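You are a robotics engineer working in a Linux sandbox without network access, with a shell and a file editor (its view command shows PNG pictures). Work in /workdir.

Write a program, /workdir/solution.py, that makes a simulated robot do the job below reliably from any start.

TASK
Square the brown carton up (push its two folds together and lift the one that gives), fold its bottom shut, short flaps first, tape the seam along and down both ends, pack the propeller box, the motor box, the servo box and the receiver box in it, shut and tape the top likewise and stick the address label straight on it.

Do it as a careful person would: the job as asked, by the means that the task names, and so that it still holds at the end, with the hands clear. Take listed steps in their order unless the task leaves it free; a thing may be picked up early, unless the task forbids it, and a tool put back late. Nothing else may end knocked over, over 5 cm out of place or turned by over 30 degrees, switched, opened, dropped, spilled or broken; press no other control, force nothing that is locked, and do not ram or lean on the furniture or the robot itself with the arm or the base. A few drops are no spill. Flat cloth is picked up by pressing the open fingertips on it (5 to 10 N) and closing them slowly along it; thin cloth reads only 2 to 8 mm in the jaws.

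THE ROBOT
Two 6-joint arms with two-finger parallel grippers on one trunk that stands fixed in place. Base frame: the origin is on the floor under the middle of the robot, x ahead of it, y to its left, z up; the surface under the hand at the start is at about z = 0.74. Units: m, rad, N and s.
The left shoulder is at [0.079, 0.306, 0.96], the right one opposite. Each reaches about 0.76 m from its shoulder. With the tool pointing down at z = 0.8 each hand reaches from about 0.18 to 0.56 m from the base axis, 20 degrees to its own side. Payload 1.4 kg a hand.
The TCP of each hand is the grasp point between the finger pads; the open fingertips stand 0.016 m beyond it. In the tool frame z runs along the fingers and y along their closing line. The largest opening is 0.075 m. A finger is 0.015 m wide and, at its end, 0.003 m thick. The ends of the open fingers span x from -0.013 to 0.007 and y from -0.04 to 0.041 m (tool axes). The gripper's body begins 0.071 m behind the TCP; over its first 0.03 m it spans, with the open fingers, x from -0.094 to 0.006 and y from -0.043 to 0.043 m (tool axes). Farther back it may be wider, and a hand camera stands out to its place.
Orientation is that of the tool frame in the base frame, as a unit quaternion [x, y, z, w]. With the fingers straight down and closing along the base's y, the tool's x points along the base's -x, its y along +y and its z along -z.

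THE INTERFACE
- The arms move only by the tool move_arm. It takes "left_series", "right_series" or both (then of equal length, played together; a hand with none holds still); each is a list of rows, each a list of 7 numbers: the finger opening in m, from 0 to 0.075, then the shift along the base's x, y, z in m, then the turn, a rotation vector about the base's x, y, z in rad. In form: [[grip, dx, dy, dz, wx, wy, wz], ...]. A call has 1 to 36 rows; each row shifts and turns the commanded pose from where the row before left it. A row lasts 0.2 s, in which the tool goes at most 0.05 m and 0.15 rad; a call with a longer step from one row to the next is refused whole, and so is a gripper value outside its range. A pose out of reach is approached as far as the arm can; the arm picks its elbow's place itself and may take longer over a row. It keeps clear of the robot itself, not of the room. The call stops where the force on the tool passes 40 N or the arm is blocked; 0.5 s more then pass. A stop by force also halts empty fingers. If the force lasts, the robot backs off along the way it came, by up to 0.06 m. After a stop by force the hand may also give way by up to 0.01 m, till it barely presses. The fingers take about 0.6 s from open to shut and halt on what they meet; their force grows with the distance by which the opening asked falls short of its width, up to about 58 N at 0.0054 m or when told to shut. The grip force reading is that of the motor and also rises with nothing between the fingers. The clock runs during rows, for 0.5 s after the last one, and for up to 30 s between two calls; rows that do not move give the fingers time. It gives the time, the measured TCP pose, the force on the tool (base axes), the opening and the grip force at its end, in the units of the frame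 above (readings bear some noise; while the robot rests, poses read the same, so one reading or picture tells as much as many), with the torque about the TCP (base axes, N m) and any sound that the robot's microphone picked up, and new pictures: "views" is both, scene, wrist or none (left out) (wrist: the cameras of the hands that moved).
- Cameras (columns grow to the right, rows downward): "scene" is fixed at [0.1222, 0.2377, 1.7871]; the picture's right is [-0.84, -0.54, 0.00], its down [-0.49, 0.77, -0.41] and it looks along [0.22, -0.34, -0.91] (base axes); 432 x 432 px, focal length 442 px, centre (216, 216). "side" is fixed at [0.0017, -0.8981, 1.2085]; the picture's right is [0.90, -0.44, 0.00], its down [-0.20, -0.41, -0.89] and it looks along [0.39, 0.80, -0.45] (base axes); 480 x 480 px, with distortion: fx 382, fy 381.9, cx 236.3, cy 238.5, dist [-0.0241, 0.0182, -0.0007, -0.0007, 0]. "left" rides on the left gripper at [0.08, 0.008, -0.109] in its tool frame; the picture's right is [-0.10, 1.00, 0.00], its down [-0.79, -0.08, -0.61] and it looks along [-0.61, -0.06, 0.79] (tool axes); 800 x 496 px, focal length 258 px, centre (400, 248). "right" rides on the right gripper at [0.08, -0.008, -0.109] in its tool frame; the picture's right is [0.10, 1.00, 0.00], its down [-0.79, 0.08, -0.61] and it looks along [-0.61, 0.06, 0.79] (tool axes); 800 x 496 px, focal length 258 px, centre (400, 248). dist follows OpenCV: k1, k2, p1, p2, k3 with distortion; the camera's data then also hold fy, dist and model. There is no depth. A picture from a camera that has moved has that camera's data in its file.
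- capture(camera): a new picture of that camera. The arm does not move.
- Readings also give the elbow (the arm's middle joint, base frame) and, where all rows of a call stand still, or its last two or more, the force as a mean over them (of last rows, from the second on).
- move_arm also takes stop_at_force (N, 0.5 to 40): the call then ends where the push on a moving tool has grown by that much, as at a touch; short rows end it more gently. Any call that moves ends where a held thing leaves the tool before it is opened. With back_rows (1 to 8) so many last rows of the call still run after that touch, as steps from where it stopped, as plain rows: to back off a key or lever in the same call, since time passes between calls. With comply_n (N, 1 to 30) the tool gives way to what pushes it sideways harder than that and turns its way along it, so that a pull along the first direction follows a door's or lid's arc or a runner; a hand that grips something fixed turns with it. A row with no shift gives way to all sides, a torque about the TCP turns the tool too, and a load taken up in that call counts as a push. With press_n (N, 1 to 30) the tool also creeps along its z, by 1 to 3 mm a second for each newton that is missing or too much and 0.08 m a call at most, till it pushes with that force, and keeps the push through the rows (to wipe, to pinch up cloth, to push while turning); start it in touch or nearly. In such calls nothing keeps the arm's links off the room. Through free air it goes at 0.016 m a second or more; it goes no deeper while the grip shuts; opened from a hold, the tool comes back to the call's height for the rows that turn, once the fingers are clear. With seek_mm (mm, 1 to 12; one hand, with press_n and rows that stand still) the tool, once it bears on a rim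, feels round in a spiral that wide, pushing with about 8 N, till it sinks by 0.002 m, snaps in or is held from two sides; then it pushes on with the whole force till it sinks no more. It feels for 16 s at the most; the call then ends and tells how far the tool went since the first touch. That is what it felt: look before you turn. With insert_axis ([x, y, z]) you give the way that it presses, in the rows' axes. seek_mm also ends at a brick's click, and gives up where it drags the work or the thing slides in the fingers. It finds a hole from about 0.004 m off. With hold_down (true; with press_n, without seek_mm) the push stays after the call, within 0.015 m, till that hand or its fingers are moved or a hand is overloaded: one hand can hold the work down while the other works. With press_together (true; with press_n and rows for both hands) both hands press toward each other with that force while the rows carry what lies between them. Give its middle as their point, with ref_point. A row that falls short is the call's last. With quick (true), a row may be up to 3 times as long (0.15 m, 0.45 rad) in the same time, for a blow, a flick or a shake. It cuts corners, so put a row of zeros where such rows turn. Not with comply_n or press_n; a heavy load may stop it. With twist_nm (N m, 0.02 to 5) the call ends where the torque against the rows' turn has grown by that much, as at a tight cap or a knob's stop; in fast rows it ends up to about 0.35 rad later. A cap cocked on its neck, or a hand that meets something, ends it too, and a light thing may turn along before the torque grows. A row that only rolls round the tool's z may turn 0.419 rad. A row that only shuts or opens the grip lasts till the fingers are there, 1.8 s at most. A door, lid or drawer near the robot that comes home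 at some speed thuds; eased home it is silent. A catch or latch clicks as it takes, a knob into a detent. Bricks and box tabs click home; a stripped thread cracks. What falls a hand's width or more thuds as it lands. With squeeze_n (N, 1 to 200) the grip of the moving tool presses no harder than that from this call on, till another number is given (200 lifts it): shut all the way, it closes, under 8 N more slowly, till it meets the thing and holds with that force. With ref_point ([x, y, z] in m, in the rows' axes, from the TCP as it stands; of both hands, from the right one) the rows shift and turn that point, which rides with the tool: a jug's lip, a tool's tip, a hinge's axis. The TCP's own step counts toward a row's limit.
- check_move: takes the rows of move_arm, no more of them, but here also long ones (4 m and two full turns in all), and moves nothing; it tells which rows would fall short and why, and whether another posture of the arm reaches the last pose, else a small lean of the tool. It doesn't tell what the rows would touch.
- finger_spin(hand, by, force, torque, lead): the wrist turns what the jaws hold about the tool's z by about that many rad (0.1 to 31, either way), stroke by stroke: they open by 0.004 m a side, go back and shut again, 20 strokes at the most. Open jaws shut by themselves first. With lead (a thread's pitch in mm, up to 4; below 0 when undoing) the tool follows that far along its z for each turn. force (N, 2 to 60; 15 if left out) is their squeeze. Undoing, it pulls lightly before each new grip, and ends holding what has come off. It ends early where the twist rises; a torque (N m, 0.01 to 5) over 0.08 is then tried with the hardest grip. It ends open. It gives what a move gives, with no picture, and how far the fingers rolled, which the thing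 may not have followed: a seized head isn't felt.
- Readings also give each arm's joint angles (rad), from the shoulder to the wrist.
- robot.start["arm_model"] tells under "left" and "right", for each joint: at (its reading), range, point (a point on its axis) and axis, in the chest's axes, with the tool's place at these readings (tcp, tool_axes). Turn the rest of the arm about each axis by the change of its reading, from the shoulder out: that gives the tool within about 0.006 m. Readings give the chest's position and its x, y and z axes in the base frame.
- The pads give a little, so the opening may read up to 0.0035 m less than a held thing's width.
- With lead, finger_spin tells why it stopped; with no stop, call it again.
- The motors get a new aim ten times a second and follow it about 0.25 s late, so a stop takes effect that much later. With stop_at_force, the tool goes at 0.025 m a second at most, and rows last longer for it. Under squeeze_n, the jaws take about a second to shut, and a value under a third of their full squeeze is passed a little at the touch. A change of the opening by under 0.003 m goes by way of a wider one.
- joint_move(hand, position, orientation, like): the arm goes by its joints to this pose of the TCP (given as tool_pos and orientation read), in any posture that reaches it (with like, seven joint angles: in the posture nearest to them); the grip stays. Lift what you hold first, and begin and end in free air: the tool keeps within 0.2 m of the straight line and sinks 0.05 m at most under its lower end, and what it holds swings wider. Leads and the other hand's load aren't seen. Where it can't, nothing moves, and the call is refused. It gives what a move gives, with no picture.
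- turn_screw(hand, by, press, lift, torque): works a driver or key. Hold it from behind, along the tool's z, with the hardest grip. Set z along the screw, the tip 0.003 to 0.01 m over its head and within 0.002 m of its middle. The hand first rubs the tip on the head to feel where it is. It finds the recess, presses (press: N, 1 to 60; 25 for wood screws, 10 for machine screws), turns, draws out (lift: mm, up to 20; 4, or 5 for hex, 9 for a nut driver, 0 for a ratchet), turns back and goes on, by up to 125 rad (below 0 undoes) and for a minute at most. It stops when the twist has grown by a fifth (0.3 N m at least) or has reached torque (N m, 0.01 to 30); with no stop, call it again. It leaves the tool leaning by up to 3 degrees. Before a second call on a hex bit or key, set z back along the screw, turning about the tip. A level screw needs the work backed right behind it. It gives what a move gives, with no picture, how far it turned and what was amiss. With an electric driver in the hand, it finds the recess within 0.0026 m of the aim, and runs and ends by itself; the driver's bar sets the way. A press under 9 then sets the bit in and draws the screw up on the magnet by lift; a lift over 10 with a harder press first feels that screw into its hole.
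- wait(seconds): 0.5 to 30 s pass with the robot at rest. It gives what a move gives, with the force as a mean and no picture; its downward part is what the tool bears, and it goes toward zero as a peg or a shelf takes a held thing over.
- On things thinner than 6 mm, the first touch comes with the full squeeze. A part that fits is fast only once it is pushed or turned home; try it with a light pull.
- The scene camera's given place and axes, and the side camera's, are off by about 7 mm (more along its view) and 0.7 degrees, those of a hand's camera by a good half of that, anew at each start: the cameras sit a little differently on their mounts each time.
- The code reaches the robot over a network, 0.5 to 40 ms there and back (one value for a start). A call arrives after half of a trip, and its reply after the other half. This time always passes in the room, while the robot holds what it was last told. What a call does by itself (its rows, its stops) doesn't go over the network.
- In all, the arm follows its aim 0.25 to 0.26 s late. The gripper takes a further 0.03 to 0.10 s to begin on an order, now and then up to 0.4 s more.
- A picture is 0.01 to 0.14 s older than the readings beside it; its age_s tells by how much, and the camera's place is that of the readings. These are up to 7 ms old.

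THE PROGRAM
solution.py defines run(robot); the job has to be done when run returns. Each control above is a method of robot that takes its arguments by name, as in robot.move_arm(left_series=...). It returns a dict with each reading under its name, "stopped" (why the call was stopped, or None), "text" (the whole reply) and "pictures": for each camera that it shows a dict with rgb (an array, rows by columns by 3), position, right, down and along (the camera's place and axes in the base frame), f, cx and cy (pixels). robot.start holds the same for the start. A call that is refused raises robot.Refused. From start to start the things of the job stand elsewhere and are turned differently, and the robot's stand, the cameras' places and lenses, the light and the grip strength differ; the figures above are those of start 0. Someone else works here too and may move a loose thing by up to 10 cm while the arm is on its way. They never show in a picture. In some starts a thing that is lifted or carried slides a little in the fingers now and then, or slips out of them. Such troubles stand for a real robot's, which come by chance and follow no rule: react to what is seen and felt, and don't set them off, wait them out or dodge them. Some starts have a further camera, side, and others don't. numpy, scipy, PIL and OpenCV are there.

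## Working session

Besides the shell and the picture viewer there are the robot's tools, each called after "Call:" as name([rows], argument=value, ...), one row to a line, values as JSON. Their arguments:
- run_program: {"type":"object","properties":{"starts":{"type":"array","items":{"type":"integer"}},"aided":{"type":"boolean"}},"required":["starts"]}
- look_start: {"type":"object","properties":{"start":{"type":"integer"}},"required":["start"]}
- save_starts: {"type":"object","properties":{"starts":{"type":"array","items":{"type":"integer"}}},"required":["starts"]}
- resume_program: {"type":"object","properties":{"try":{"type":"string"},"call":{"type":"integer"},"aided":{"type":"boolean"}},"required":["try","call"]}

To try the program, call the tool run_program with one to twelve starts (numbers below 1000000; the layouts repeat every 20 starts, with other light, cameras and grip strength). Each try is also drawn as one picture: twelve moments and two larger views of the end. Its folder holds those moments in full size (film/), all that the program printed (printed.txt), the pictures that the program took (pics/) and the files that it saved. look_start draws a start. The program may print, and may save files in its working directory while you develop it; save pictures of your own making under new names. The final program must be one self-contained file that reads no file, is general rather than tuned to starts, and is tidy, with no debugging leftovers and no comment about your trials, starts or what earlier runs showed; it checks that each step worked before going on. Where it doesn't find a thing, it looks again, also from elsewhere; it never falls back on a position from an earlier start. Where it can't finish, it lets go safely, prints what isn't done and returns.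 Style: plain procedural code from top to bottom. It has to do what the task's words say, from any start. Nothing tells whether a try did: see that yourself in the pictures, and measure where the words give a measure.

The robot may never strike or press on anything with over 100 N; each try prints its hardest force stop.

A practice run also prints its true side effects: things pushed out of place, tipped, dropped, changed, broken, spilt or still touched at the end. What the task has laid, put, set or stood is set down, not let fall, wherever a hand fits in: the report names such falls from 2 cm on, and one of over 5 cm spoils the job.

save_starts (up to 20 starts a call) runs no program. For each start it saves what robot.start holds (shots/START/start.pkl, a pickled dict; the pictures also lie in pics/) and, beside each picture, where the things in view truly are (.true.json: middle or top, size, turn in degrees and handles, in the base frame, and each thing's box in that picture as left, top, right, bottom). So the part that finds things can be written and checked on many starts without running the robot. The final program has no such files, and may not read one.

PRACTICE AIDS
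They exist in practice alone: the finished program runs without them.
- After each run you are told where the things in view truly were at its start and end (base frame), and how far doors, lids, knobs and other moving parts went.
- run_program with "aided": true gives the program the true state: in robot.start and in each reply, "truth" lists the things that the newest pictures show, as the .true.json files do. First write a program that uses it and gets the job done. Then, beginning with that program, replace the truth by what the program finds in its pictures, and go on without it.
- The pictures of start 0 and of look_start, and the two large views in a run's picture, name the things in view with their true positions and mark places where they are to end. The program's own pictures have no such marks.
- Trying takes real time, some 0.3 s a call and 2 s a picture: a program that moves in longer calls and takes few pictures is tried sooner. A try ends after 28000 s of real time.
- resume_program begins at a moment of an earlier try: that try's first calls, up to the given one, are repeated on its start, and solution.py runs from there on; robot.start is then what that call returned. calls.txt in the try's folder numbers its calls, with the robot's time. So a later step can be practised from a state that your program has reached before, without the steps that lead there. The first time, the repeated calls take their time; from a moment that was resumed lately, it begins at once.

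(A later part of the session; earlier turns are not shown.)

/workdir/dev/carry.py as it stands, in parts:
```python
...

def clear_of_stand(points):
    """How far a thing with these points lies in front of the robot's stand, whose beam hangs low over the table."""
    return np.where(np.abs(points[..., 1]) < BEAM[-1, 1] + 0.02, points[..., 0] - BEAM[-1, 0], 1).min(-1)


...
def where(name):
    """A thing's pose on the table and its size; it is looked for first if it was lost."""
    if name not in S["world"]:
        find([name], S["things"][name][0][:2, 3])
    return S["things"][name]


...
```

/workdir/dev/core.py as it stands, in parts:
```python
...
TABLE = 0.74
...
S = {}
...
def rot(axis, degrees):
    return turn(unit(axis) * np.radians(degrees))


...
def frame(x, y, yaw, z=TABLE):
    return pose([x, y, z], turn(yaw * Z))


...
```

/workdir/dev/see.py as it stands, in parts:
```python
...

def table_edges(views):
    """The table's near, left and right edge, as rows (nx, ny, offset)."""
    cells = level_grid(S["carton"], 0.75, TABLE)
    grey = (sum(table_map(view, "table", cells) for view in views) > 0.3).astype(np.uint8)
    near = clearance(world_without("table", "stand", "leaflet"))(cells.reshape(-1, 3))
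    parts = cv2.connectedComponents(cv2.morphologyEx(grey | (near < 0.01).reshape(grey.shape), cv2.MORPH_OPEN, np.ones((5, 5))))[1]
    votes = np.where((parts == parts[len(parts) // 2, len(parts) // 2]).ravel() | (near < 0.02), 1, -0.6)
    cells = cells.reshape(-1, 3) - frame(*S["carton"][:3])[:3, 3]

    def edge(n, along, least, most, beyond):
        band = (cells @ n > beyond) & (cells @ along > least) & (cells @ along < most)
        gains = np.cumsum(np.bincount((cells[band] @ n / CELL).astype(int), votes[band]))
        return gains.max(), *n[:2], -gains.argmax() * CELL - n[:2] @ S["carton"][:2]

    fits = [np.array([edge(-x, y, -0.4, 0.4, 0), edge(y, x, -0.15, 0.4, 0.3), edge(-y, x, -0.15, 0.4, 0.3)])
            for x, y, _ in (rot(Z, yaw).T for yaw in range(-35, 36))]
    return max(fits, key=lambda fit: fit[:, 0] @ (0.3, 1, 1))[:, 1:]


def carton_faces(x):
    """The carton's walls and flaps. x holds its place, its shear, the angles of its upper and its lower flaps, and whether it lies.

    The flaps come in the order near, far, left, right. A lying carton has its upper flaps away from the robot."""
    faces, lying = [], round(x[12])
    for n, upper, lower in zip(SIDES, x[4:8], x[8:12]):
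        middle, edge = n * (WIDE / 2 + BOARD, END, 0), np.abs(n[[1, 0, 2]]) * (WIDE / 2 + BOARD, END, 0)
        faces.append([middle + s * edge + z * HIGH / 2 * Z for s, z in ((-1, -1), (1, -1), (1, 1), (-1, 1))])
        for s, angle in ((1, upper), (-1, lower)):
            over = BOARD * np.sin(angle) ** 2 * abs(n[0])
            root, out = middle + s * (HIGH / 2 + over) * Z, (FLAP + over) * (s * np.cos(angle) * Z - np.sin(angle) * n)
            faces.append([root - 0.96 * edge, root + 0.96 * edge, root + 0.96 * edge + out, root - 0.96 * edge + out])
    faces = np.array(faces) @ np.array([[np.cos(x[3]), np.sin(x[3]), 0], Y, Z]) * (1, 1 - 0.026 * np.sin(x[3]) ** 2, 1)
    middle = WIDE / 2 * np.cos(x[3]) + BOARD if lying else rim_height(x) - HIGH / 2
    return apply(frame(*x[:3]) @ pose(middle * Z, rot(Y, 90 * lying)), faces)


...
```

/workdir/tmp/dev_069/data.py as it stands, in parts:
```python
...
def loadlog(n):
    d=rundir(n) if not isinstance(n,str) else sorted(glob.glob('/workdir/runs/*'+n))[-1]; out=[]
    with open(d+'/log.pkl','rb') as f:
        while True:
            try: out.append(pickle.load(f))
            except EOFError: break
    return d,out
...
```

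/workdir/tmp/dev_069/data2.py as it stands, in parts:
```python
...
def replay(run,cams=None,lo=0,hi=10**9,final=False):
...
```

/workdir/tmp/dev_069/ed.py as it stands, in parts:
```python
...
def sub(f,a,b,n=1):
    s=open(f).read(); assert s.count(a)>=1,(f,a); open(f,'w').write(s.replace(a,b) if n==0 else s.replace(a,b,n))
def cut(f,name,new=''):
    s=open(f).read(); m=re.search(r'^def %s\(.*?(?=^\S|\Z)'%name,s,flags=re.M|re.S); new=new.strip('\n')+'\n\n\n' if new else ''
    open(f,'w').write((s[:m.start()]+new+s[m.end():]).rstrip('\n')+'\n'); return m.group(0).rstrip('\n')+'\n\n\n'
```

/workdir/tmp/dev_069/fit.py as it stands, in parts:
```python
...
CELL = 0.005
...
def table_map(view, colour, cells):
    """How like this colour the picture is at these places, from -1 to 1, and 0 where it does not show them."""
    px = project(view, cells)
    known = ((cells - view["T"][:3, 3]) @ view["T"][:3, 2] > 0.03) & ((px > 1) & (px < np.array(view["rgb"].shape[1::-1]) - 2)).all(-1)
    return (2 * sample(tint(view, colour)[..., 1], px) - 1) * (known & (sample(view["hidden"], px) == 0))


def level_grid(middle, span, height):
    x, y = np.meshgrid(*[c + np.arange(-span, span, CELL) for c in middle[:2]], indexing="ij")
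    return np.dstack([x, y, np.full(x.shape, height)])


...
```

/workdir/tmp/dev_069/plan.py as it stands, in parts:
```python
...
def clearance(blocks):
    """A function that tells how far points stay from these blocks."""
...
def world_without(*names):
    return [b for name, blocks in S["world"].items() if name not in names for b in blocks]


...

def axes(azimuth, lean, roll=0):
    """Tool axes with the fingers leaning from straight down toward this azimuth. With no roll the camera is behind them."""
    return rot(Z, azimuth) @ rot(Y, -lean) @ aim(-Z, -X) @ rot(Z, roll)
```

```bash
cd /workdir/dev; time python3 t_y.py; cat survey.py
```

```text
069_start11 [[-0.995, 0.105, 0.155], [0.105, 0.995, -0.368], [-0.105, -0.995, -0.502]] 1.7 width 0.87
069_start9 [[-0.974, 0.225, 0.192], [0.225, 0.974, -0.329], [-0.225, -0.974, -0.611]] 2.3 width 0.9400000000000001
069_start1 [[-0.914, -0.407, 0.061], [-0.407, 0.914, -0.194], [0.407, -0.914, -1.181]] 2.6 width 1.375
069_start3 [[-0.974, 0.225, 0.282], [0.225, 0.974, -0.401], [-0.225, -0.974, -0.509]] 1.7 width 0.91
069_start12 [[-0.974, 0.225, 0.278], [0.225, 0.974, -0.402], [-0.225, -0.974, -0.538]] 2.3 width 0.9400000000000002
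069_start14 [[-0.974, 0.225, 0.202], [0.225, 0.974, -0.287], [-0.225, -0.974, -0.648]] 2.1 width 0.9349999999999999
069_start16 [[-0.978, 0.208, 0.144], [0.208, 0.978, -0.314], [-0.208, -0.978, -0.631]] 2.3 width 0.945
069_start26 [[-0.974, 0.225, 0.277], [0.225, 0.974, -0.401], [-0.225, -0.974, -0.539]] 2.9 width 0.9400000000000001
grip [ 0.0001 -0.0006  0.005 ] 0.9615384615384616
from fit import *
from plan import *

TIPS = np.array([[0.005, -0.039, 0.015], [0.005, 0.039, 0.015]])


def look(camera, hide_loads=True):
    """A new picture with its corrected camera pose and a mask of the robot."""
    return seen(camera, S["robot"].capture(camera=camera)["pictures"][camera], hide_loads)


def seen(camera, picture, hide_loads=True):
    view = view_of(picture)
    view["camera"] = camera
    view["T"] = measured(camera) @ S["mount"][camera] if camera in HANDS else S["mount"][camera]
    view["grey"] = S["grey"][camera] if camera in S["grey"] else table_grey(view)
    others = [p for h in HANDS if h != camera for p in arm_parts(h, measured(h), gap(h))]
    loads = [apply(measured(h), cuboid(b[:3] - b[3], b[:3] + b[3])) for h in HANDS for b in S["load"][h]]
    view["hidden"] = paint(view, others + loads * hide_loads + [BEAM, POST], 16 if camera in HANDS else 5)
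    if camera in HANDS:
        view["read"] = as_read(camera)
        view["hidden"] |= paint(view, [apply(measured(camera), p) for p in hand_parts(camera, gap(camera))[:6]], 14)
    return view


def flat_faces():
    """The upper layer of the flat carton. Its middle is the origin, y points to the left fold, x to the top flaps."""
    left, slot = (LONG + WIDE) / 2 + 0.0016, (LONG - WIDE) / 2

    def quad(y0, y1, x0, x1):
        return [[x, y, np.interp(y, [slot, left], [0.0135, 0.007])] for x, y in ((x0, y0), (x0, y1), (x1, y1), (x1, y0))]

    faces = [quad(slot, left, -0.047, 0.047), quad(-left, slot, -HIGH / 2, HIGH / 2)]
    for s in (-1, 1):
        faces += [quad(slot + 0.0033, left - 0.0037, s * 0.047, s * 0.1358), quad(0.0037 - left, slot - 0.0033, s * HIGH / 2, s * 0.1358)]
    return np.array(faces)


def find_flat(view):
    place = match([view], "brown", flat_faces(), np.array([0.4, -0.1, 0]), 0.4, np.radians(np.arange(-45, 46, 3)))[0]
    return fit_outline(lambda x: (apply(frame(*x), flat_faces()), [view["T"]]), place, [0.02, 0.02, 0.1], [view], (6, 4, 3, 2), "brown")[0]


def viewpoints(hand, K, count):
    """Poses, as unlike as may be, from which the hand's camera sees the flat carton at K."""
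    chance, distance, pool = np.random.default_rng(0), gauge(hand), []
    for _ in range(2500):
        d = chance.uniform([-0.25, -0.33, 0.19], [0.15, 0.33, 0.42])
        R = aim(-d, Y) @ rot(Z, chance.uniform(0, 360)) @ rot(X, chance.uniform(-30, 0)) @ rot(Y, chance.uniform(-25, 25))
        q, room = joints(hand, pose(K[:3, 3] + d, R) @ inv(S["mount"][hand]))
        if np.linalg.norm(d) < 0.45 and room > 0.12 and distance(*balls(hand, q, OPEN)).min() > MARGIN:
            pool.append(q)
    pool, home, chosen = np.array(pool), joints(hand, parking(hand))[0], []
    for _ in range(count):
        spread = np.min([np.linalg.norm((pool - q) * [2, 2, 2, 1, 1.3, 0.5], axis=1) for q in chosen or [home]], 0)
        chosen.append(pool[spread.argmax() if chosen else spread.argmin()])
    order = [home]
    while chosen:
        order.append(chosen.pop(np.argmin([np.abs(q - order[-1]).max() for q in chosen])))
    return [links(hand, q)[-1] for q in order[1:]]


def sight(view, place):
    """The camera's pose relative to the flat carton, with its covariance, or None if the outline does not fit."""
    faces = flat_faces()
    T = inv(frame(*match([view], "brown", faces, place, 0.13, place[2] + np.radians(np.arange(-15, 16, 3)))[0])) @ view["T"]
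    wide = view["camera"] in HANDS
    x, C, tally = fit_outline(lambda x: (faces, [T @ nudge(x)]), np.zeros(6), [0.03] * 3 + [0.1 if wide else 0.03] * 3, [view],
                              (24, 18, 12, 8, 5, 3, 3, 2) if wide else (4, 3, 2, 2), "brown")
    if tally[0, 1] > max(30, 0.6 * tally[0, 0]):
        return view["camera"], view.get("read"), T @ nudge(x), C


def fingertips(hand, views):
    """Where the corners of the open fingertips show in the hand's camera, or None."""
    red = np.percentile([v["rgb"][..., 0] for v in views], 75, axis=0).astype(np.float32)
    tips = []
    for u, v in project(views[0], TIPS, S["mount"][hand]):
        x0, y0 = int(u) - 28, int(v) - 32
        patch = cv2.resize(red[y0:y0 + 64, x0:x0 + 56], None, fx=4, fy=4, interpolation=cv2.INTER_CUBIC)
        dark, light = np.percentile(patch[-40:], 15), np.median(patch[:40])
        if light < 1.8 * dark:
            return None
        labels = cv2.connectedComponents((patch < 0.45 * dark + 0.55 * light).astype(np.uint8))[1]
        ys, xs = np.nonzero(labels == np.bincount(labels[-1][labels[-1] > 0]).argmax())
        if ys.min() < 8:
            return None
        tips.append([x0 + (xs[ys < ys.min() + 8].mean() + 0.5) / 4 - 0.5, y0 + ys.min() / 4 - 0.5])
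    return views[0], np.array(tips)


def calibrate(sightings, tips, place, mounts):
    """Fit the arms' errors, the cameras' mounts and the carton's place to the sightings."""
    cameras = (*HANDS, "scene")
    spread = np.r_[[0.1, 0.1, 0.3], [0.015, 0.015, 0.02, 0.045, 0.03, 0.05, 0.005, 0.005, 0.005] * 2,
                   ([0.004] * 3 + [0.007] * 3) * 2, [0.008] * 3 + [0.012] * 3]
    slack = np.diag([0.0012] * 3 + [0.005] * 3) ** 2
    whiten = [np.linalg.inv(np.linalg.cholesky(C + slack * (c in HANDS))) for c, _, _, C in sightings]
    middle = {h: pose([0.33, BASE[h][1] / 2, 0.87], aim(-Z, -X)) for h in HANDS}

    def split(y):
        x = y * spread
        error = {h: np.r_[e[:6], e[6:] + (middle[h] - truly(h, middle[h], e))[:3, 3] + e[6:]] for h, e in zip(HANDS, x[3:21].reshape(2, 9))}
        return place + x[:3], error, {c: mounts[c] @ nudge(n) for c, n in zip(cameras, x[21:].reshape(3, 6))}

    def misses(y):
        at, error, mount = split(y)
        out = []
        for (c, read, T, _), W in zip(sightings, whiten):
            D = inv(frame(*at) @ T) @ (truly(c, read, error[c]) @ mount[c] if c in HANDS else mount[c])
            out.append(W @ np.r_[D[:3, 3], rotvec(D[:3, :3])])
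        out += [(project(t[0], TIPS, mount[h]) - t[1]).ravel() / 1.2 for h, t in tips.items() if t]
        return np.concatenate(out + [y])

    y = np.zeros(len(spread))
    for step in range(4):
        r = misses(y)
        if step < 2:
            J = np.column_stack([(misses(y + 1e-3 * e) - r) / 1e-3 for e in np.eye(len(y))])
        misfit = np.sqrt((r[:6 * len(sightings)].reshape(-1, 6) ** 2).mean(1))
        weight = np.ones(len(r))
        weight[:6 * len(sightings)] = np.repeat(1 / np.sqrt(1 + (step > 0) * (misfit / 2) ** 4), 6)
        y -= np.linalg.lstsq(J * weight[:, None], r * weight, rcond=None)[0]
    at, S["error"], mount = split(y)
    S["mount"].update(mount)
    return at, misfit


def find_leaflet(views, place):
    """Note where the leaflet leans behind the carton. If it is not made out, the room where it may stand stays barred."""
    def sheet(length):
        return np.array([[[0, -0.211, 0], [0, 0.211, 0], [0, 0.211, length], [0, -0.211, length]]]) @ rot(Y, 30).T + 0.003 * Z

    near = place_of(frame(*place) @ pose(0.28 * X))
    near = match(views, "white", sheet(0.05), near, 0.14, near[2] + np.radians(np.arange(-30, 31, 3)))[0]
    at, share, doubt = fit_shape(views, "white", lambda x: apply(frame(*x), sheet(0.301)), near, [0.03, 0.03, 0.1])
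    DBG[0]("leaflet", place_of(inv(frame(*place)) @ frame(*near)), place_of(inv(frame(*place)) @ frame(*at)), np.degrees(at[2]), share)
    if share > 0.55:
        S["world"]["leaflet"] = [block(frame(*at) @ pose(0 * X, rot(Y, 30)), (-0.005, -0.215, 0), (0.2, 0.215, 0.305))]


def survey():
    """Look at the flat carton from many sides to learn how the arms and cameras truly stand. Gives the carton's place and the views."""
    mounts = dict(S["mount"])
    S["world"]["unseen"] = [block(np.eye(4), (0, -2, TABLE), (2, 2, TABLE + 0.085))]
    for hand in HANDS:
        travel(hand, parking(hand), OPEN)
    scene = look("scene")
    S["grey"]["scene"] = scene["grey"]
    guess = place = find_flat(scene)
    sightings, tips, views = [s for s in [sight(scene, place)] if s], {}, [scene]
    S["world"]["leaflet"] = [block(frame(*place) @ pose(0.22 * X, rot(Y, 20)), (0, -0.35, 0), (0.3, 0.35, 0.36))]
    for hand in HANDS:
        own = []
        for T in viewpoints(hand, frame(*place), 8):
            travel(hand, T)
            own.append(look(hand))
            found = sight(own[-1], place)
            if found:
                sightings.append(found)
                place = calibrate(sightings, tips, guess, mounts)[0]
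        S["grey"][hand] = np.median([v["grey"] for v in own], 0)
        tips[hand] = fingertips(hand, own)
        views += own
        park(hand)
    place, misfit = calibrate(sightings, tips, guess, mounts)
    good = [s[0] for s, m in zip(sightings, misfit) if m < 3]
    moved = np.linalg.norm((find_flat(dict(look("scene"), T=scene["T"])) - guess) * (1, 1, 0.2))
    DBG[0]("survey", place, misfit, moved)
    if min(good.count(hand) for hand in HANDS) < 4 or moved > 0.006:
        S["error"], S["mount"] = {h: np.zeros(9) for h in HANDS}, mounts
        raise Trouble("the pictures of the flat carton do not agree")
    for view in views:
        c = view["camera"]
        view["T"] = truly(c, view["read"], S["error"][c]) @ S["mount"][c] if c in HANDS else S["mount"][c]
    find_leaflet(views, place)
    return place, views
real	1m1.529s
user	0m47.666s
sys	0m2.781s
```

View /workdir/tmp/m.png

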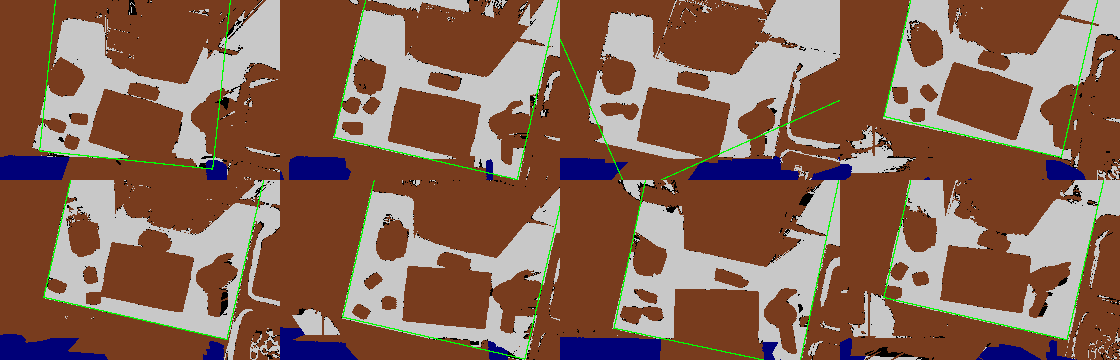

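```bash
cd /workdir/dev; cat ed.py; python3 - <<'E'
from ed import *
sub('see.py','''        gains = np.cumsum(np.bincount((cells[band] @ n / CELL).astype(int), votes[band]))
        return gains.max(), *n[:2], -gains.argmax() * CELL - n[:2] @ S["carton"][:2]
''','''        strips = np.bincount((cells[band] @ n / CELL).astype(int), votes[band])
        k = np.cumsum(strips).argmax() + 1
        return strips[k - 3:k].sum() - strips[k:k + 3].sum(), *n[:2], -k * CELL - n[:2] @ S["carton"][:2]
''')
sub('see.py','''    return max(fits, key=lambda fit: fit[:, 0] @ (0.3, 1, 1))[:, 1:]''','''    return max(fits, key=lambda fit: fit[:, 0].sum())[:, 1:]''')
E
python3 t_y.py
```

```text
import re
def sub(f,a,b,n=1):
    s=open(f).read(); assert s.count(a)>=1,(f,a); open(f,'w').write(s.replace(a,b) if n==0 else s.replace(a,b,n))
def cut(f,name,new=''):
    s=open(f).read(); m=re.search(r'^def %s\(.*?(?=^\S|\Z)'%name,s,flags=re.M|re.S); new=new.strip('\n')+'\n\n\n' if new else ''
    open(f,'w').write((s[:m.start()]+new+s[m.end():]).rstrip('\n')+'\n'); return m.group(0).rstrip('\n')+'\n\n\n'
069_start11 [[-0.996, 0.087, 0.154], [0.087, 0.996, -0.367], [-0.087, -0.996, -0.513]] 1.8 width 0.88
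069_start9 [[-0.974, 0.225, 0.187], [0.225, 0.974, -0.334], [-0.225, -0.974, -0.616]] 1.9 width 0.9500000000000001
069_start1 [[-0.974, 0.225, 0.153], [0.225, 0.974, -0.48], [-0.225, -0.974, -0.465]] 2.4 width 0.9450000000000001
069_start3 [[-0.978, 0.208, 0.276], [0.208, 0.978, -0.393], [-0.208, -0.978, -0.527]] 2.0 width 0.9199999999999999
069_start12 [[-0.974, 0.225, 0.273], [0.225, 0.974, -0.407], [-0.225, -0.974, -0.543]] 2.6 width 0.9500000000000001
069_start14 [[-0.974, 0.225, 0.197], [0.225, 0.974, -0.292], [-0.225, -0.974, -0.653]] 2.6 width 0.945
069_start16 [[-0.974, 0.225, 0.137], [0.225, 0.974, -0.324], [-0.225, -0.974, -0.626]] 3.7 width 0.95
069_start26 [[-0.974, 0.225, 0.272], [0.225, 0.974, -0.406], [-0.225, -0.974, -0.544]] 2.6 width 0.9500000000000001
grip [ 0.0001 -0.0006  0.005 ] 0.9615384615384616
```

View /workdir/tmp/m.png

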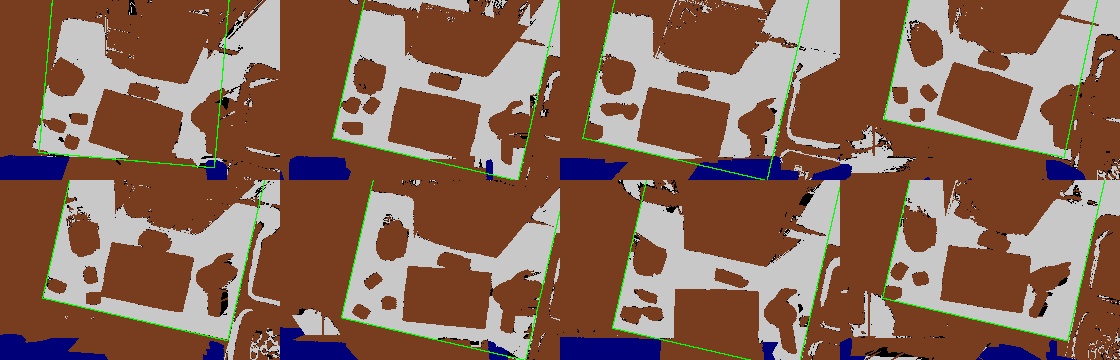

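```bash
cd /workdir/dev; python3 - <<'E'
from ed import *
sub('see.py','''    grey = (sum(table_map(view, "table", cells) for view in views) > 0.3).astype(np.uint8)
''','''    seen_as = sum(table_map(view, "table", cells) for view in views)
    grey = (seen_as > 0.3).astype(np.uint8)
''')
sub('see.py','''(near < 0.02), 1, -0.6)''','''(near < 0.02), 1, -0.6 * (seen_as != 0).ravel())''')
E
python3 t_y.py; cat fit.py
```

```text
069_start11 [[-0.995, 0.105, 0.15], [0.105, 0.995, -0.373], [-0.105, -0.995, -0.507]] 2.7 width 0.88
069_start9 [[-0.974, 0.225, 0.187], [0.225, 0.974, -0.334], [-0.225, -0.974, -0.616]] 2.2 width 0.9500000000000001
069_start1 [[-0.97, 0.242, 0.148], [0.242, 0.97, -0.491], [-0.242, -0.97, -0.459]] 3.4 width 0.9500000000000001
069_start3 [[-0.978, 0.208, 0.276], [0.208, 0.978, -0.393], [-0.208, -0.978, -0.527]] 1.8 width 0.9199999999999999
069_start12 [[-0.974, 0.225, 0.273], [0.225, 0.974, -0.407], [-0.225, -0.974, -0.543]] 1.8 width 0.9500000000000001
069_start14 [[-0.974, 0.225, 0.197], [0.225, 0.974, -0.292], [-0.225, -0.974, -0.653]] 2.1 width 0.945
069_start16 [[-0.974, 0.225, 0.137], [0.225, 0.974, -0.324], [-0.225, -0.974, -0.626]] 2.9 width 0.95
069_start26 [[-0.974, 0.225, 0.272], [0.225, 0.974, -0.406], [-0.225, -0.974, -0.544]] 2.5 width 0.9500000000000001
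grip [ 0.0001 -0.0006  0.005 ] 0.9615384615384616
from body import *

LONG, WIDE, HIGH, BOARD, FLAP = 0.24, 0.17, 0.101, 0.0035, 0.085
CELL = 0.005
# Each colour's hue and its leeway in degrees, its least saturation, and the mix of red, green and blue that sets it off.
COLOURS = {"red": (6, 22, 0.35, (1, -1, 0)), "yellow": (80, 12, 0.6, (0, 1, -1)), "green": (140, 22, 0.2, (-1.5, 1.5, 0)),
           "blue": (238, 20, 0.2, (-1.5, 0, 1.5))}


def ramp(x, a, b):
    return np.clip((x - a) / (b - a), 0, 1).astype(np.float32)


def table_grey(view):
    """The table's colour in this picture."""
    spots = np.array([[x, y, TABLE] for x in np.arange(0.22, 0.62, 0.01) for y in np.arange(-0.5, 0.2, 0.01)])
    px = project(view, spots[(spots - view["T"][:3, 3]) @ view["T"][:3, 2] > 0.03])
    c = sample(view["smooth"], px[((px > 0) & (px < np.array(view["rgb"].shape[1::-1]) - 1)).all(1)]) + 1
    c = c[(c[:, 1] > 0.8 * np.median(c[:, 1])) & (np.abs(np.log(c[:, 0] * c[:, 2] / c[:, 1] ** 2)) < 0.2) & (np.log(c[:, 0] / c[:, 2]) > -0.1)]
    warm = np.log(c[:, 0] / c[:, 2])
    return np.median(c[warm < np.percentile(warm, 10) + 0.15], 0)


def tint(view, colour):
    """Two layers: how far each pixel differs from the table toward this colour, and how like the colour it is."""
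    if colour not in view:
        lin = (view["smooth"] / view["grey"]).astype(np.float32)
        u, w = np.moveaxis(-np.diff(np.log(lin + 0.03)), -1, 0)
        strength, light = np.hypot(u, w), lin[..., 1]
        if colour == "brown":
            level = lin[..., 0] - lin[..., 2]
            like = ramp(u, 0.08, 0.16) * ramp(w, 0.08, 0.18) * ramp(w - u, -0.25, -0.1) * ramp(w - 2 * u, 0.45, 0.25) * ramp(level, 0.06, 0.11)
        elif colour == "redness":
            level, like = u, (u + 3) / 4
        elif colour == "white":
            level, like = light - 0.6, ramp(light, 1.05, 1.3) * ramp(strength, 0.2, 0.12)
        elif colour == "table":
            level, like = light, ramp(light, 0.55, 0.7) * ramp(light, 1.4, 1.25) * ramp(strength, 0.11, 0.07)
        else:
            hue, leeway, least, mix = COLOURS[colour]
            level = lin @ np.float32(mix)
            like = ramp(np.abs((np.degrees(np.arctan2(w, u)) - hue + 180) % 360 - 180), 1.5 * leeway, leeway) * ramp(strength, 0.8 * least, 1.2 * least)
        view[colour] = np.dstack([level, like])
    return view[colour]


def rim_samples(view, T, faces, hidden, step=7):
    """Points on the outline of these quadrilaterals as seen from T: face, corner, and part of the way to the next."""
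    scale = 3
    px = project(view, faces, T)
    front = (((faces - T[:3, 3]) @ T[:3, 2]) > 0.01).all(1)
    h, w = hidden.shape
    cover = np.zeros((h * scale, w * scale), np.uint8)
    for face, quad, whole in zip(faces, px, front):
        if not whole:
            fine = np.linspace(face, np.roll(face, -1, 0), 30).reshape(-1, 3)
            quad = project(view, fine[(fine - T[:3, 3]) @ T[:3, 2] > 0.01], T)
        if len(quad) > 2:
            cv2.fillConvexPoly(cover, cv2.convexHull(((quad + 0.5) * scale).astype(np.int32)), 1)
    picks = []
    for i, face in enumerate(faces):
        for k in range(4):
            n = int(np.clip(np.linalg.norm(px[i, k] - px[i, (k + 1) % 4]) / step, 2, 60))
            picks += [(i, k, t) for t in (np.arange(n) + 0.5) / n]
    picks = np.array(picks)
    i, k = picks[:, 0].astype(int), picks[:, 1].astype(int)
    P = rim_points(faces, picks)
    p = project(view, P, T)
    along = project(view, P + 1e-3 * (faces[i, (k + 1) % 4] - faces[i, k]), T) - p
    normal = along[:, ::-1] * [1, -1] / (np.linalg.norm(along, axis=1, keepdims=True) + 1e-12)
    inward = project(view, P + 1e-2 * (faces[i].mean(1) - P), T) - p
    normal *= np.where((normal * inward).sum(1) > 0, -1, 1)[:, None]
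    ok = ((P - T[:3, 3]) @ T[:3, 2] > 0.02) & ((p > 3) & (p < [w - 4, h - 4])).all(1)
    ok &= sample(cover, (p + 1.5 * normal + 0.5) * scale) == 0
    ok &= sample(cover, (p - 2 * normal + 0.5) * scale) == 1
    ok &= sample(hidden, p) == 0
    return picks[ok], p[ok], normal[ok]


def rim_points(faces, picks):
    i, k, t = picks[:, 0].astype(int), picks[:, 1].astype(int), picks[:, 2:]
    return faces[i, k] * (1 - t) + faces[i, (k + 1) % 4] * t


def find_rim(image, hidden, p, normal, reach):
    """Where, along each normal, the thing ends. image holds a colour contrast and how like the thing each pixel is."""
    d = np.arange(-reach - 3, reach + 3.01, 0.5)
    px = p[:, None] + d[:, None] * normal[:, None]
    level, like = np.moveaxis(sample(image, px), -1, 0)
    blind = (sample(hidden, px) > 0) | ((px < 1) | (px > np.array(hidden.shape[::-1]) - 2)).any(-1)
    n = len(d) - 12
    inside = sum(level[:, j:j + n] for j in (1, 2, 3, 4)) / 4
    outside = sum(level[:, j:j + n] for j in (8, 9, 10, 11)) / 4
    score = (inside - outside) / (np.abs(inside) + 0.1) * like[:, 2:2 + n] * ~(blind[:, :n] | blind[:, 12:])
    best = (score * np.exp(-0.5 * (d[6:-6] / reach) ** 2)).argmax(1)
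    rows = np.arange(len(p))[:, None]
    near = best[:, None] + np.arange(2, 11)
    slope = np.maximum(level[rows, near - 1] - level[rows, near + 1], 0) ** 2 + 1e-9
    return (slope * d[near]).sum(1) / slope.sum(1), ramp(score[rows[:, 0], best], 0.2, 0.45)


def fit_outline(scene, x, spread, views, reaches, colour):
    """Fit x so that the faces of scene(x) = (faces, camera poses) have the outline that the views show.

    Returns x, its covariance, and for each view the rim points expected and those found where expected."""
    start, x, spread = np.array(x, float), np.array(x, float), np.array(spread, float)
    for reach in reaches:
        faces, cameras = scene(x)
        found = []
        for view, T in zip(views, cameras):
            picks, p, normal = rim_samples(view, T, faces, view["hidden"])
            shift, weight = find_rim(tint(view, colour), view["hidden"], p, normal, reach) if len(p) else (np.zeros(0),) * 2
            found.append((picks, p + shift[:, None] * normal, normal, weight))

        def misses(x):
            faces, cameras = scene(x)
            return [((project(v, rim_points(faces, f[0]), T) - f[1]) * f[2]).sum(1) for v, T, f in zip(views, cameras, found)]

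        weight = np.concatenate([f[3] for f in found])
        now = np.concatenate(misses(x))
        J = np.column_stack([(np.concatenate(misses(x + 1e-3 * e)) - now) / 1e-3 for e in np.diag(spread)])
        step = np.zeros(len(x))
        for scale in (reach / 2, reach / 3, reach / 4, reach / 4):
            w = weight / (1 + ((now + J @ step) / scale) ** 2) ** 2 / max(1, reach / 4) ** 2
            H = J.T @ (w[:, None] * J) + np.eye(len(x))
            step = -np.linalg.solve(H, J.T @ (w * now) + (x - start) / spread)
        x = x + step * spread
    tally = np.array([(len(m), ((np.abs(m) < 1.5) & (f[3] > 0.3)).sum()) for m, f in zip(misses(x), found)])
    return x, np.linalg.inv(H) * np.outer(spread, spread), tally


def table_map(view, colour, cells):
    """How like this colour the picture is at these places, from -1 to 1, and 0 where it does not show them."""
    px = project(view, cells)
    known = ((cells - view["T"][:3, 3]) @ view["T"][:3, 2] > 0.03) & ((px > 1) & (px < np.array(view["rgb"].shape[1::-1]) - 2)).all(-1)
    return (2 * sample(tint(view, colour)[..., 1], px) - 1) * (known & (sample(view["hidden"], px) == 0))


def level_grid(middle, span, height):
    x, y = np.meshgrid(*[c + np.arange(-span, span, CELL) for c in middle[:2]], indexing="ij")
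    return np.dstack([x, y, np.full(x.shape, height)])


def match(views, colour, faces, near, span, yaws):
    """The place (x, y, yaw), within span of near, where the outline of these faces best covers the colour, and how well."""
    size = np.linalg.norm(faces[..., :2], axis=-1).max()
    half, band = int(size / CELL) + 14, min(0.025, 0.4 * size) / CELL
    cells = level_grid(near, span + half * CELL, TABLE + faces[..., 2].max())
    votes = [table_map(view, colour, cells) for view in views]
    allowed = (np.linalg.norm(cells[..., :2] - near[:2], axis=-1) < span) & (np.abs(cells[..., :2] - (0.42, -0.1)) < (0.36, 0.68)).all(-1)
    best = (-np.inf,)
    for yaw in yaws:
        points, score, shown = apply(frame(*near[:2], yaw), faces), 0, 0
        for view, vote in zip(views, votes):
            eye, cover = view["T"][:3, 3], np.zeros((2 * half + 1,) * 2, np.uint8)
            shadow = eye + (points - eye) * (cells[0, 0, 2] - eye[2]) / (points[..., 2:] - eye[2])
            for quad in (shadow[..., 1::-1] - near[1::-1]) / CELL + half:
                cv2.fillConvexPoly(cover, cv2.convexHull((16 * quad).astype(np.int32)), 1, shift=4)
            inside, outside = (cv2.distanceTransform(m, cv2.DIST_L2, 3) for m in (cover, 1 - cover))
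            kernel, ring = np.where(inside > band, 0.3, cover), (outside > 0) & (outside <= band)
            kernel = (kernel / kernel.sum() - ring / ring.sum()).astype(np.float32) / 2
            score = score + cv2.filter2D(vote, -1, kernel, borderType=cv2.BORDER_CONSTANT)
            shown = shown + cv2.filter2D(np.abs(vote), -1, np.abs(kernel), borderType=cv2.BORDER_CONSTANT)
        score = np.where(allowed, score / np.maximum(shown, 1) ** 0.5, -1)
        k = np.unravel_index(score.argmax(), score.shape)
        if score[k] > best[0]:
            best = (score[k], np.array([*cells[k][:2], yaw]))
    return best[::-1]


def fit_shape(views, colour, shape, x, spread):
    """Fit x so that the faces shape(x) have the outline that the views show, each camera being a little off.

    Returns x, the share of the outline in view that is found there, and how far x may be off."""
    n = len(x)
    slack = [[0.002] * 3 + [0.005] * 3 if view["camera"] in HANDS else [0.001] * 3 + [0.0005] * 3 for view in views]

    def scene(y):
        return shape(y[:n]), [view["T"] @ nudge(d) for view, d in zip(views, y[n:].reshape(-1, 6))]

    y, C, tally = fit_outline(scene, np.r_[x, np.zeros(6 * len(views))], np.r_[spread, np.ravel(slack)], views, (12, 8, 6, 4, 3, 2, 2), colour)
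    return y[:n], tally[:, 1].sum() / (tally[:, 0].sum() + 2), np.sqrt(np.diag(C))[:n]


def nudge(x):
    return pose(x[:3], turn(x[3:6]))
```

```bash
cd /workdir/dev; cat > t_y2.py <<'E'
from data2 import *
from main import *
import see
run='069_start11'
d,L=loadlog(run); hi,st=[(k,st) for k,n,kw,e,st in L if 'places' in st][0]
vs=[v for v in replay(run,None,1,hi,True) if v['camera']!='side']
S.update(st)
src=open('see.py').read(); a=src.index('def table_edges'); b=src.index('def carton_faces')
exec(src[a:b].replace('    return max(fits','    print(np.array([np.r_[y,f[:,0],f[:,3]] for y,f in zip(range(-35,36),fits)])[15:35].round(2)); cv2.imwrite("../tmp/m.png",cv2.resize((votes.reshape(grey.shape)[::-1,::-1]*100+100).astype(np.uint8),None,fx=2,fy=2))\n    return max(fits'))
np.set_printoptions(suppress=True,linewidth=200)
table_edges(vs)
E
python3 t_y2.py
```

```text
[[-20.    31.6   95.4   70.6    0.14  -0.47  -0.4 ]
 [-19.    41.8  101.4   67.8    0.14  -0.46  -0.42]
 [-18.    56.6  147.    58.6    0.14  -0.45  -0.43]
 [-17.    57.6  164.2   52.4    0.14  -0.45  -0.43]
 [-16.    64.   198.4   52.4    0.14  -0.44  -0.45]
 [-15.    62.   261.8   55.     0.15  -0.43  -0.46]
 [-14.    50.4  308.6   63.6    0.15  -0.43  -0.47]
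 [-13.    82.2  299.2   54.     0.15  -0.42  -0.47]
 [-12.   110.4  238.    51.     0.15  -0.41  -0.48]
 [-11.   177.8  169.6   53.2    0.15  -0.4   -0.48]
 [-10.   207.4  117.6   51.2    0.15  -0.4   -0.49]
 [ -9.   240.2  146.2   58.6    0.15  -0.39  -0.5 ]
 [ -8.   279.4  102.6   63.4    0.15  -0.38  -0.5 ]
 [ -7.   307.6  103.    70.     0.15  -0.38  -0.51]
 [ -6.   334.2  100.2  161.2    0.15  -0.37  -0.51]
 [ -5.   347.4   98.2  102.2    0.15  -0.37  -0.52]
 [ -4.   315.4   95.   119.8    0.15  -0.36  -0.52]
 [ -3.   361.    93.2  129.     0.15  -0.36  -0.53]
 [ -2.   270.8   78.4   73.     0.15  -0.35  -0.54]
 [ -1.   336.    67.8   91.2    0.16  -0.34  -0.55]]
```

View /workdir/tmp/m.png

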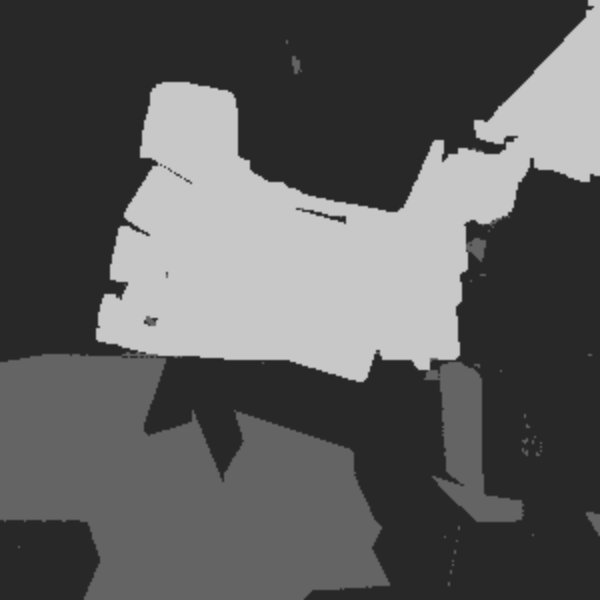

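```bash
cd /workdir/dev; python3 - <<'E'
from ed import *
cut('see.py','table_edges','''def table_edges(views):
    """The table's near, left and right edge, as rows (nx, ny, offset)."""
    cells = level_grid(S["carton"], 0.75, TABLE)
    seen_as = sum(table_map(view, "table", cells) for view in views)
    near = clearance(world_without("table", "stand", "leaflet"))(cells.reshape(-1, 3)).reshape(seen_as.shape)
    parts = cv2.connectedComponents(cv2.morphologyEx(((seen_as > 0.3) | (near < 0.01)).astype(np.uint8), cv2.MORPH_OPEN, np.ones((5, 5))))[1]
    votes = np.where((parts == parts[len(parts) // 2, len(parts) // 2]) | (near < 0.02), 1, -0.6)
    shown = (seen_as != 0) & (clear_of_stand(cells[..., None, :]) > 0.01)
    cells, votes = cells[shown] - frame(*S["carton"][:3])[:3, 3], votes[shown]

    def edge(n, along, least, most, beyond):
        band = (cells @ n > beyond) & (cells @ along > least) & (cells @ along < most)
        strips = np.bincount((cells[band] @ n / CELL).astype(int), votes[band])
        k = np.cumsum(strips).argmax() + 1
        return strips[k - 3:k].sum() - strips[k:k + 3].sum(), *n[:2], -k * CELL - n[:2] @ S["carton"][:2]

    fits = [np.array([edge(-x, y, -0.4, 0.4, 0), edge(y, x, -0.15, 0.4, 0.3), edge(-y, x, -0.15, 0.4, 0.3)])
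            for x, y, _ in (rot(Z, yaw).T for yaw in range(-35, 36))]
    return max(fits, key=lambda fit: fit[:, 0].sum())[:, 1:]
''')
f=cut('carry.py','clear_of_stand')
sub('plan.py','def axes(',f+'def axes(')
E
python3 t_y.py; cat tape.py pack.py
```

```text
069_start11 [[-1.0, -0.0, 0.164], [0.0, 1.0, -0.335], [-0.0, -1.0, -0.55]] 1.8 width 0.885
069_start9 [[-0.974, 0.225, 0.187], [0.225, 0.974, -0.334], [-0.225, -0.974, -0.616]] 1.6 width 0.9500000000000001
069_start1 [[-0.97, 0.242, 0.148], [0.242, 0.97, -0.491], [-0.242, -0.97, -0.459]] 1.7 width 0.9500000000000001
069_start3 [[-0.978, 0.208, 0.276], [0.208, 0.978, -0.393], [-0.208, -0.978, -0.527]] 2.2 width 0.9199999999999999
069_start12 [[-0.974, 0.225, 0.273], [0.225, 0.974, -0.407], [-0.225, -0.974, -0.543]] 2.7 width 0.9500000000000001
069_start14 [[-0.974, 0.225, 0.197], [0.225, 0.974, -0.292], [-0.225, -0.974, -0.653]] 1.8 width 0.945
069_start16 [[-0.974, 0.225, 0.137], [0.225, 0.974, -0.324], [-0.225, -0.974, -0.626]] 1.5 width 0.95
069_start26 [[-0.974, 0.225, 0.272], [0.225, 0.974, -0.406], [-0.225, -0.974, -0.544]] 2.3 width 0.9500000000000001
grip [ 0.0001 -0.0006  0.005 ] 0.9615384615384616
from flaps import *

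TAIL = 0.052


def gun_grip():
    """The tool's pose relative to the middle of the gun that it holds."""
    return shifted(S["held"]["right"][2], -GUN_HEIGHT * Z)


def check_grip():
    """Look how the gun lies in the jaws, and allow for a small shift."""
    name, hold, grip = S["held"]["right"]
    hub = faces_of(name, None)[6:]
    shift, share, _ = fit_shape([look("right", False)], "red", lambda x: apply(measured("right") @ inv(grip), hub + x), np.zeros(3), [0.006] * 3)
    DBG[0]("grip", shift, share)
    require(share > 0.5 and np.linalg.norm(shift) < 0.012, "the gun has slid in the jaws")
    S["held"]["right"] = name, hold, shifted(grip, -shift)


def gun_at(F, y, z, angle):
    """The gun's pose with its roller here in the seam's plane and its handle raised by this angle from the way it goes."""
    R = rot(X, angle) @ np.column_stack([-Y, Z, -X])
    return F @ pose([0, y, z] - R @ ROLLER, R)


def flaps_held(F, top, height, push=0):
    return bearing("left", F @ tip([0, 0.075, top + BOARD + 0.004 + height], axes(-90, 42, 0)), -push * Z)


def carton_held(F, top, height, push=0):
    return bearing("left", F @ tip([0.062, 0.065, top + BOARD + 0.004 + height], axes(-125, 51, -42)), push * (0.15 * F[:3, 1] - Z))


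def press_down(place, F, top, opening, push):
    """Lower the left hand onto the carton's top till it bears on it with this force."""
    lead = hover("left", place(F, top, 0.06), opening)
    go("left", *[shifted(place(F, top, h, p), lead) for h, p in ((0.035, 0), (0.015, 4), (0, 5), (0, push))], speed=0.05)


def let_up(place, F, top):
    go("left", place(F, top, 0.01), place(F, top, 0.05), speed=0.1)
    park("left")


def roller_aim(F, y, z, facing, angle, push, off=0):
    """The aim that presses the roller on this point of the carton, whose normal is tilted to the left by facing."""
    roller, middle = apply(inv(gun_grip()), [ROLLER, ROLL])
    normal = rot(X, -facing) @ Z
    T = gun_at(F, *([y, z] + (0.012 + off) * normal[1:]), angle) @ gun_grip()
    T = bearing("right", shifted(T, F[:3, :3] @ S["lead"]), 4.5 * Z, middle)
    return bearing("right", T, -push * F[:3, :3] @ normal, roller)


def roll(F, *steps, speed=0.04):
    """Take the roller through these steps, keeping it over the seam. Gives its place on the carton."""
    go("right", *[roller_aim(F, *step) for step in steps], speed=speed, spin=0.4)
    require(holding("right"), "the gun has slipped out")
    now = apply(inv(F) @ measured("right") @ inv(gun_grip()), ROLLER)
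    S["lead"][0] -= 0.6 * now[0]
    DBG[0]("roll", steps[-1], now, S["lead"])
    return now


def tape_on(F, top):
    """Hold the flaps shut, start the tape on the right end and roll it up over the edge onto them."""
    up, start = top + BOARD, top + BOARD - TAIL
    lead = S["lead"] = np.zeros(3)
    travel("right", roller_aim(F, -END, start, -90, 120, 0, 0.032))
    check_unmoved()
    press_down(flaps_held, F, top, 0.06, 13)
    check_grip()
    lead[2] = start - roll(F, (-END, start, -90, 120, 0, 0.018))[2]
    roll(F, (-END, start, -90, 120, 0, 0.008))
    roll(F, (-END, start, -90, 120, 8))
    DBG[0]("show", "tape starts")
    wall = roll(F, (-END, up - 0.02, -90, 120, 8))[1]
    require(any(roll(F, (-END, up + rise, -90, 112, 7))[1] > wall + 0.014 for rise in (-0.006, 0, 0.006, 0.012, 0.018, 0.024)),
            "the roller does not climb onto the carton")
    lead[2] = 0
    roll(F, (-END + 0.02, up, 0, 100, 0, 0.004))
    roll(F, (-END + 0.02, up, 0, 95, 0, -0.003), (-END + 0.024, up, 0, 90, 9))
    roll(F, (-0.07, up, 0, 82, 9))
    require(roll(F, (-0.04, up, 0, 80, 9))[1] > -0.07, "the roller does not run along the seam")
    expect(upper=90)
    let_up(flaps_held, F, top)


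def tape_off(F, top):
    """Roll the tape on to the left end and down it, and cut it there."""
    up, low = top + BOARD, 36
    roll(F, (0.02, up, 0, 60, 9))
    S["lead"][1] = 0.08 - roll(F, (0.08, up, 0, low, 8))[1]
    press_down(carton_held, F, top, 0, 18)
    level = roll(F, (0.095, up, 0, low, 8))[2]
    require(any(roll(F, (END + beyond, up, 0, low, 7))[2] < level - 0.012 for beyond in (-0.008, 0, 0.008, 0.016, 0.024)), "the roller does not leave the top")
    edge, S["lead"][1] = level - 0.012, 0
    S["lead"][2] = edge - 0.024 - roll(F, (END, edge - 0.024, 90, low, 0, 0.004))[2]
    roll(F, (END, edge - 0.024, 90, low, 0, -0.004), (END, edge - 0.028, 90, low, 8), speed=0.03)
    roll(F, (END, edge - 0.04, 90, low, 8), speed=0.03)
    roll(F, (END, edge - TAIL, 90, low, 8), speed=0.03)
    DBG[0]("show", "tape down")
    roll(F, (END, edge - TAIL, 90, low, 0, 0.004))
    let_up(carton_held, F, top)
    roll(F, (END, edge - TAIL, 90, 66, 1))
    roll(F, (END, up - 0.04, 90, 66, 0, 0.06), (END, up + 0.06, 90, 70, 0, 0.06), speed=0.1)


def tape_share(views, points, across, normal):
    """How much of this line, on a face with this normal, differs in colour from the card on both sides, or None if the views show too little."""
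    strips, votes = points + np.array([-0.058, 0, 0.058])[:, None, None] * across, np.zeros(len(points))
    for view in views:
        if unit(view["T"][:3, 3] - points.mean(0)) @ normal > 0.45:
            redness = table_map(view, "redness", strips)
            if redness[::2].any():
                votes += (redness[1] != 0) * np.where(np.abs(redness[1] - np.median(redness[::2][redness[::2] != 0])) > 0.022, 1, -0.45)
    return (votes[votes != 0] > 0).mean() if (votes != 0).mean() > 0.6 else None


def taped():
    """Look whether tape runs along the seam and down both ends."""
    views, (F, top) = see_carton(), carton_frame()
    stretches = [("right", np.linspace([0, -0.11, 0], [0, 0.11, 0], 24), Z)]
    stretches += [(hand, np.linspace([0, s * END, -0.012], [0, s * END, -0.03], 8), s * F[:3, 1]) for hand, s in zip(HANDS, (1, -1))]
    for hand, points, normal in stretches:
        points = apply(F, points + (top + BOARD) * Z)
        for k in range(4):
            share = tape_share(views, points, F[:3, 0], normal)
            DBG[0]("taped", normal, share)
            if (share or 0) > 0.7:
                break
            if k == 3 or (k and share is not None):
                return False
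            travel(hand, vantage(hand, points.mean(0), 0.24, k, normal))
            views.append(look(hand))
            park(hand)
    return True


def tape_seam():
    fetch("gun")
    F, top = carton_frame()
    tape_on(F, top)
    tape_off(F, top)
    put_away("right")
    require(taped(), "the tape does not cover the seam and both ends")
from tape import *

LANES = {"propeller box": 0.036, "motor box": -0.024, "servo box": -0.024, "receiver box": 0.036}


def in_carton(name):
    """Look into the carton for this box."""
    F, top = carton_frame()
    travel("right", F @ pose([0, -0.008, 0.25], rot(Y, -12) @ aim(-Z, -Y)))
    for view in (look("right"), look("scene")):
        mouth = paint(view, [apply(F, cuboid((-WIDE / 2, -LONG / 2, top), (WIDE / 2, LONG / 2, top)))])
        far = np.linalg.norm(view["T"][:3, 3] - F[:3, 3])
        area = (tint(view, BOXES[name][0])[..., 1] > 0.5)[mouth > view["hidden"]].sum() * (far / view["f"]) ** 2
        DBG[0]("inside", name, area)
        if area > 0.0005:
            return True
    return False


def stow(name):
    """Put a box into the carton, on what is in its lane. The hand only just fits the carton's length."""
    fetch(name)
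    F, lane, size = carton_frame()[0], LANES[name], S["things"][name][1]
    floor = 2 * BOARD + sum(S["things"][other][1][2] for other in S["packed"] if LANES[other] == lane)
    depth = apply(inv(S["held"]["right"][2]), cuboid(*box_corners(size)))[:, 2].max()
    tilt = 0 if lane < 0 else 10 if floor < 0.02 else 5
    at = lambda y, z, tilt=tilt: F @ pose([lane, -y, z], rot(Y, -tilt) @ aim(-Z, -Y))
    above, entry, low = at(0.008, 0.25, 12), at(0.008, 0.125), at(-0.014, floor + depth + 0.0003 * tilt + 0.001)
    lead = hover("right", above)
    require(holding("right"), f"the {name} has slipped out")
    check_unmoved()
    go("right", shifted(at(0.008, 0.18), lead), shifted(entry, lead), speed=0.1)
    lead = settle({"right": entry})["right"]
    go("right", shifted(at(-0.014, 0.1), lead), speed=0.06)
    lead = release("right", low, lead)
    go("right", *[shifted(T, lead) for T in (at(-0.014, 0.1), entry, at(0.008, 0.18), above)], speed=0.1)


def pack(name):
    if name in S["world"] or not in_carton(name):
        stow(name)
        require(in_carton(name), f"the {name} is not in the carton")
    S["packed"].append(name)
    see_carton()
```

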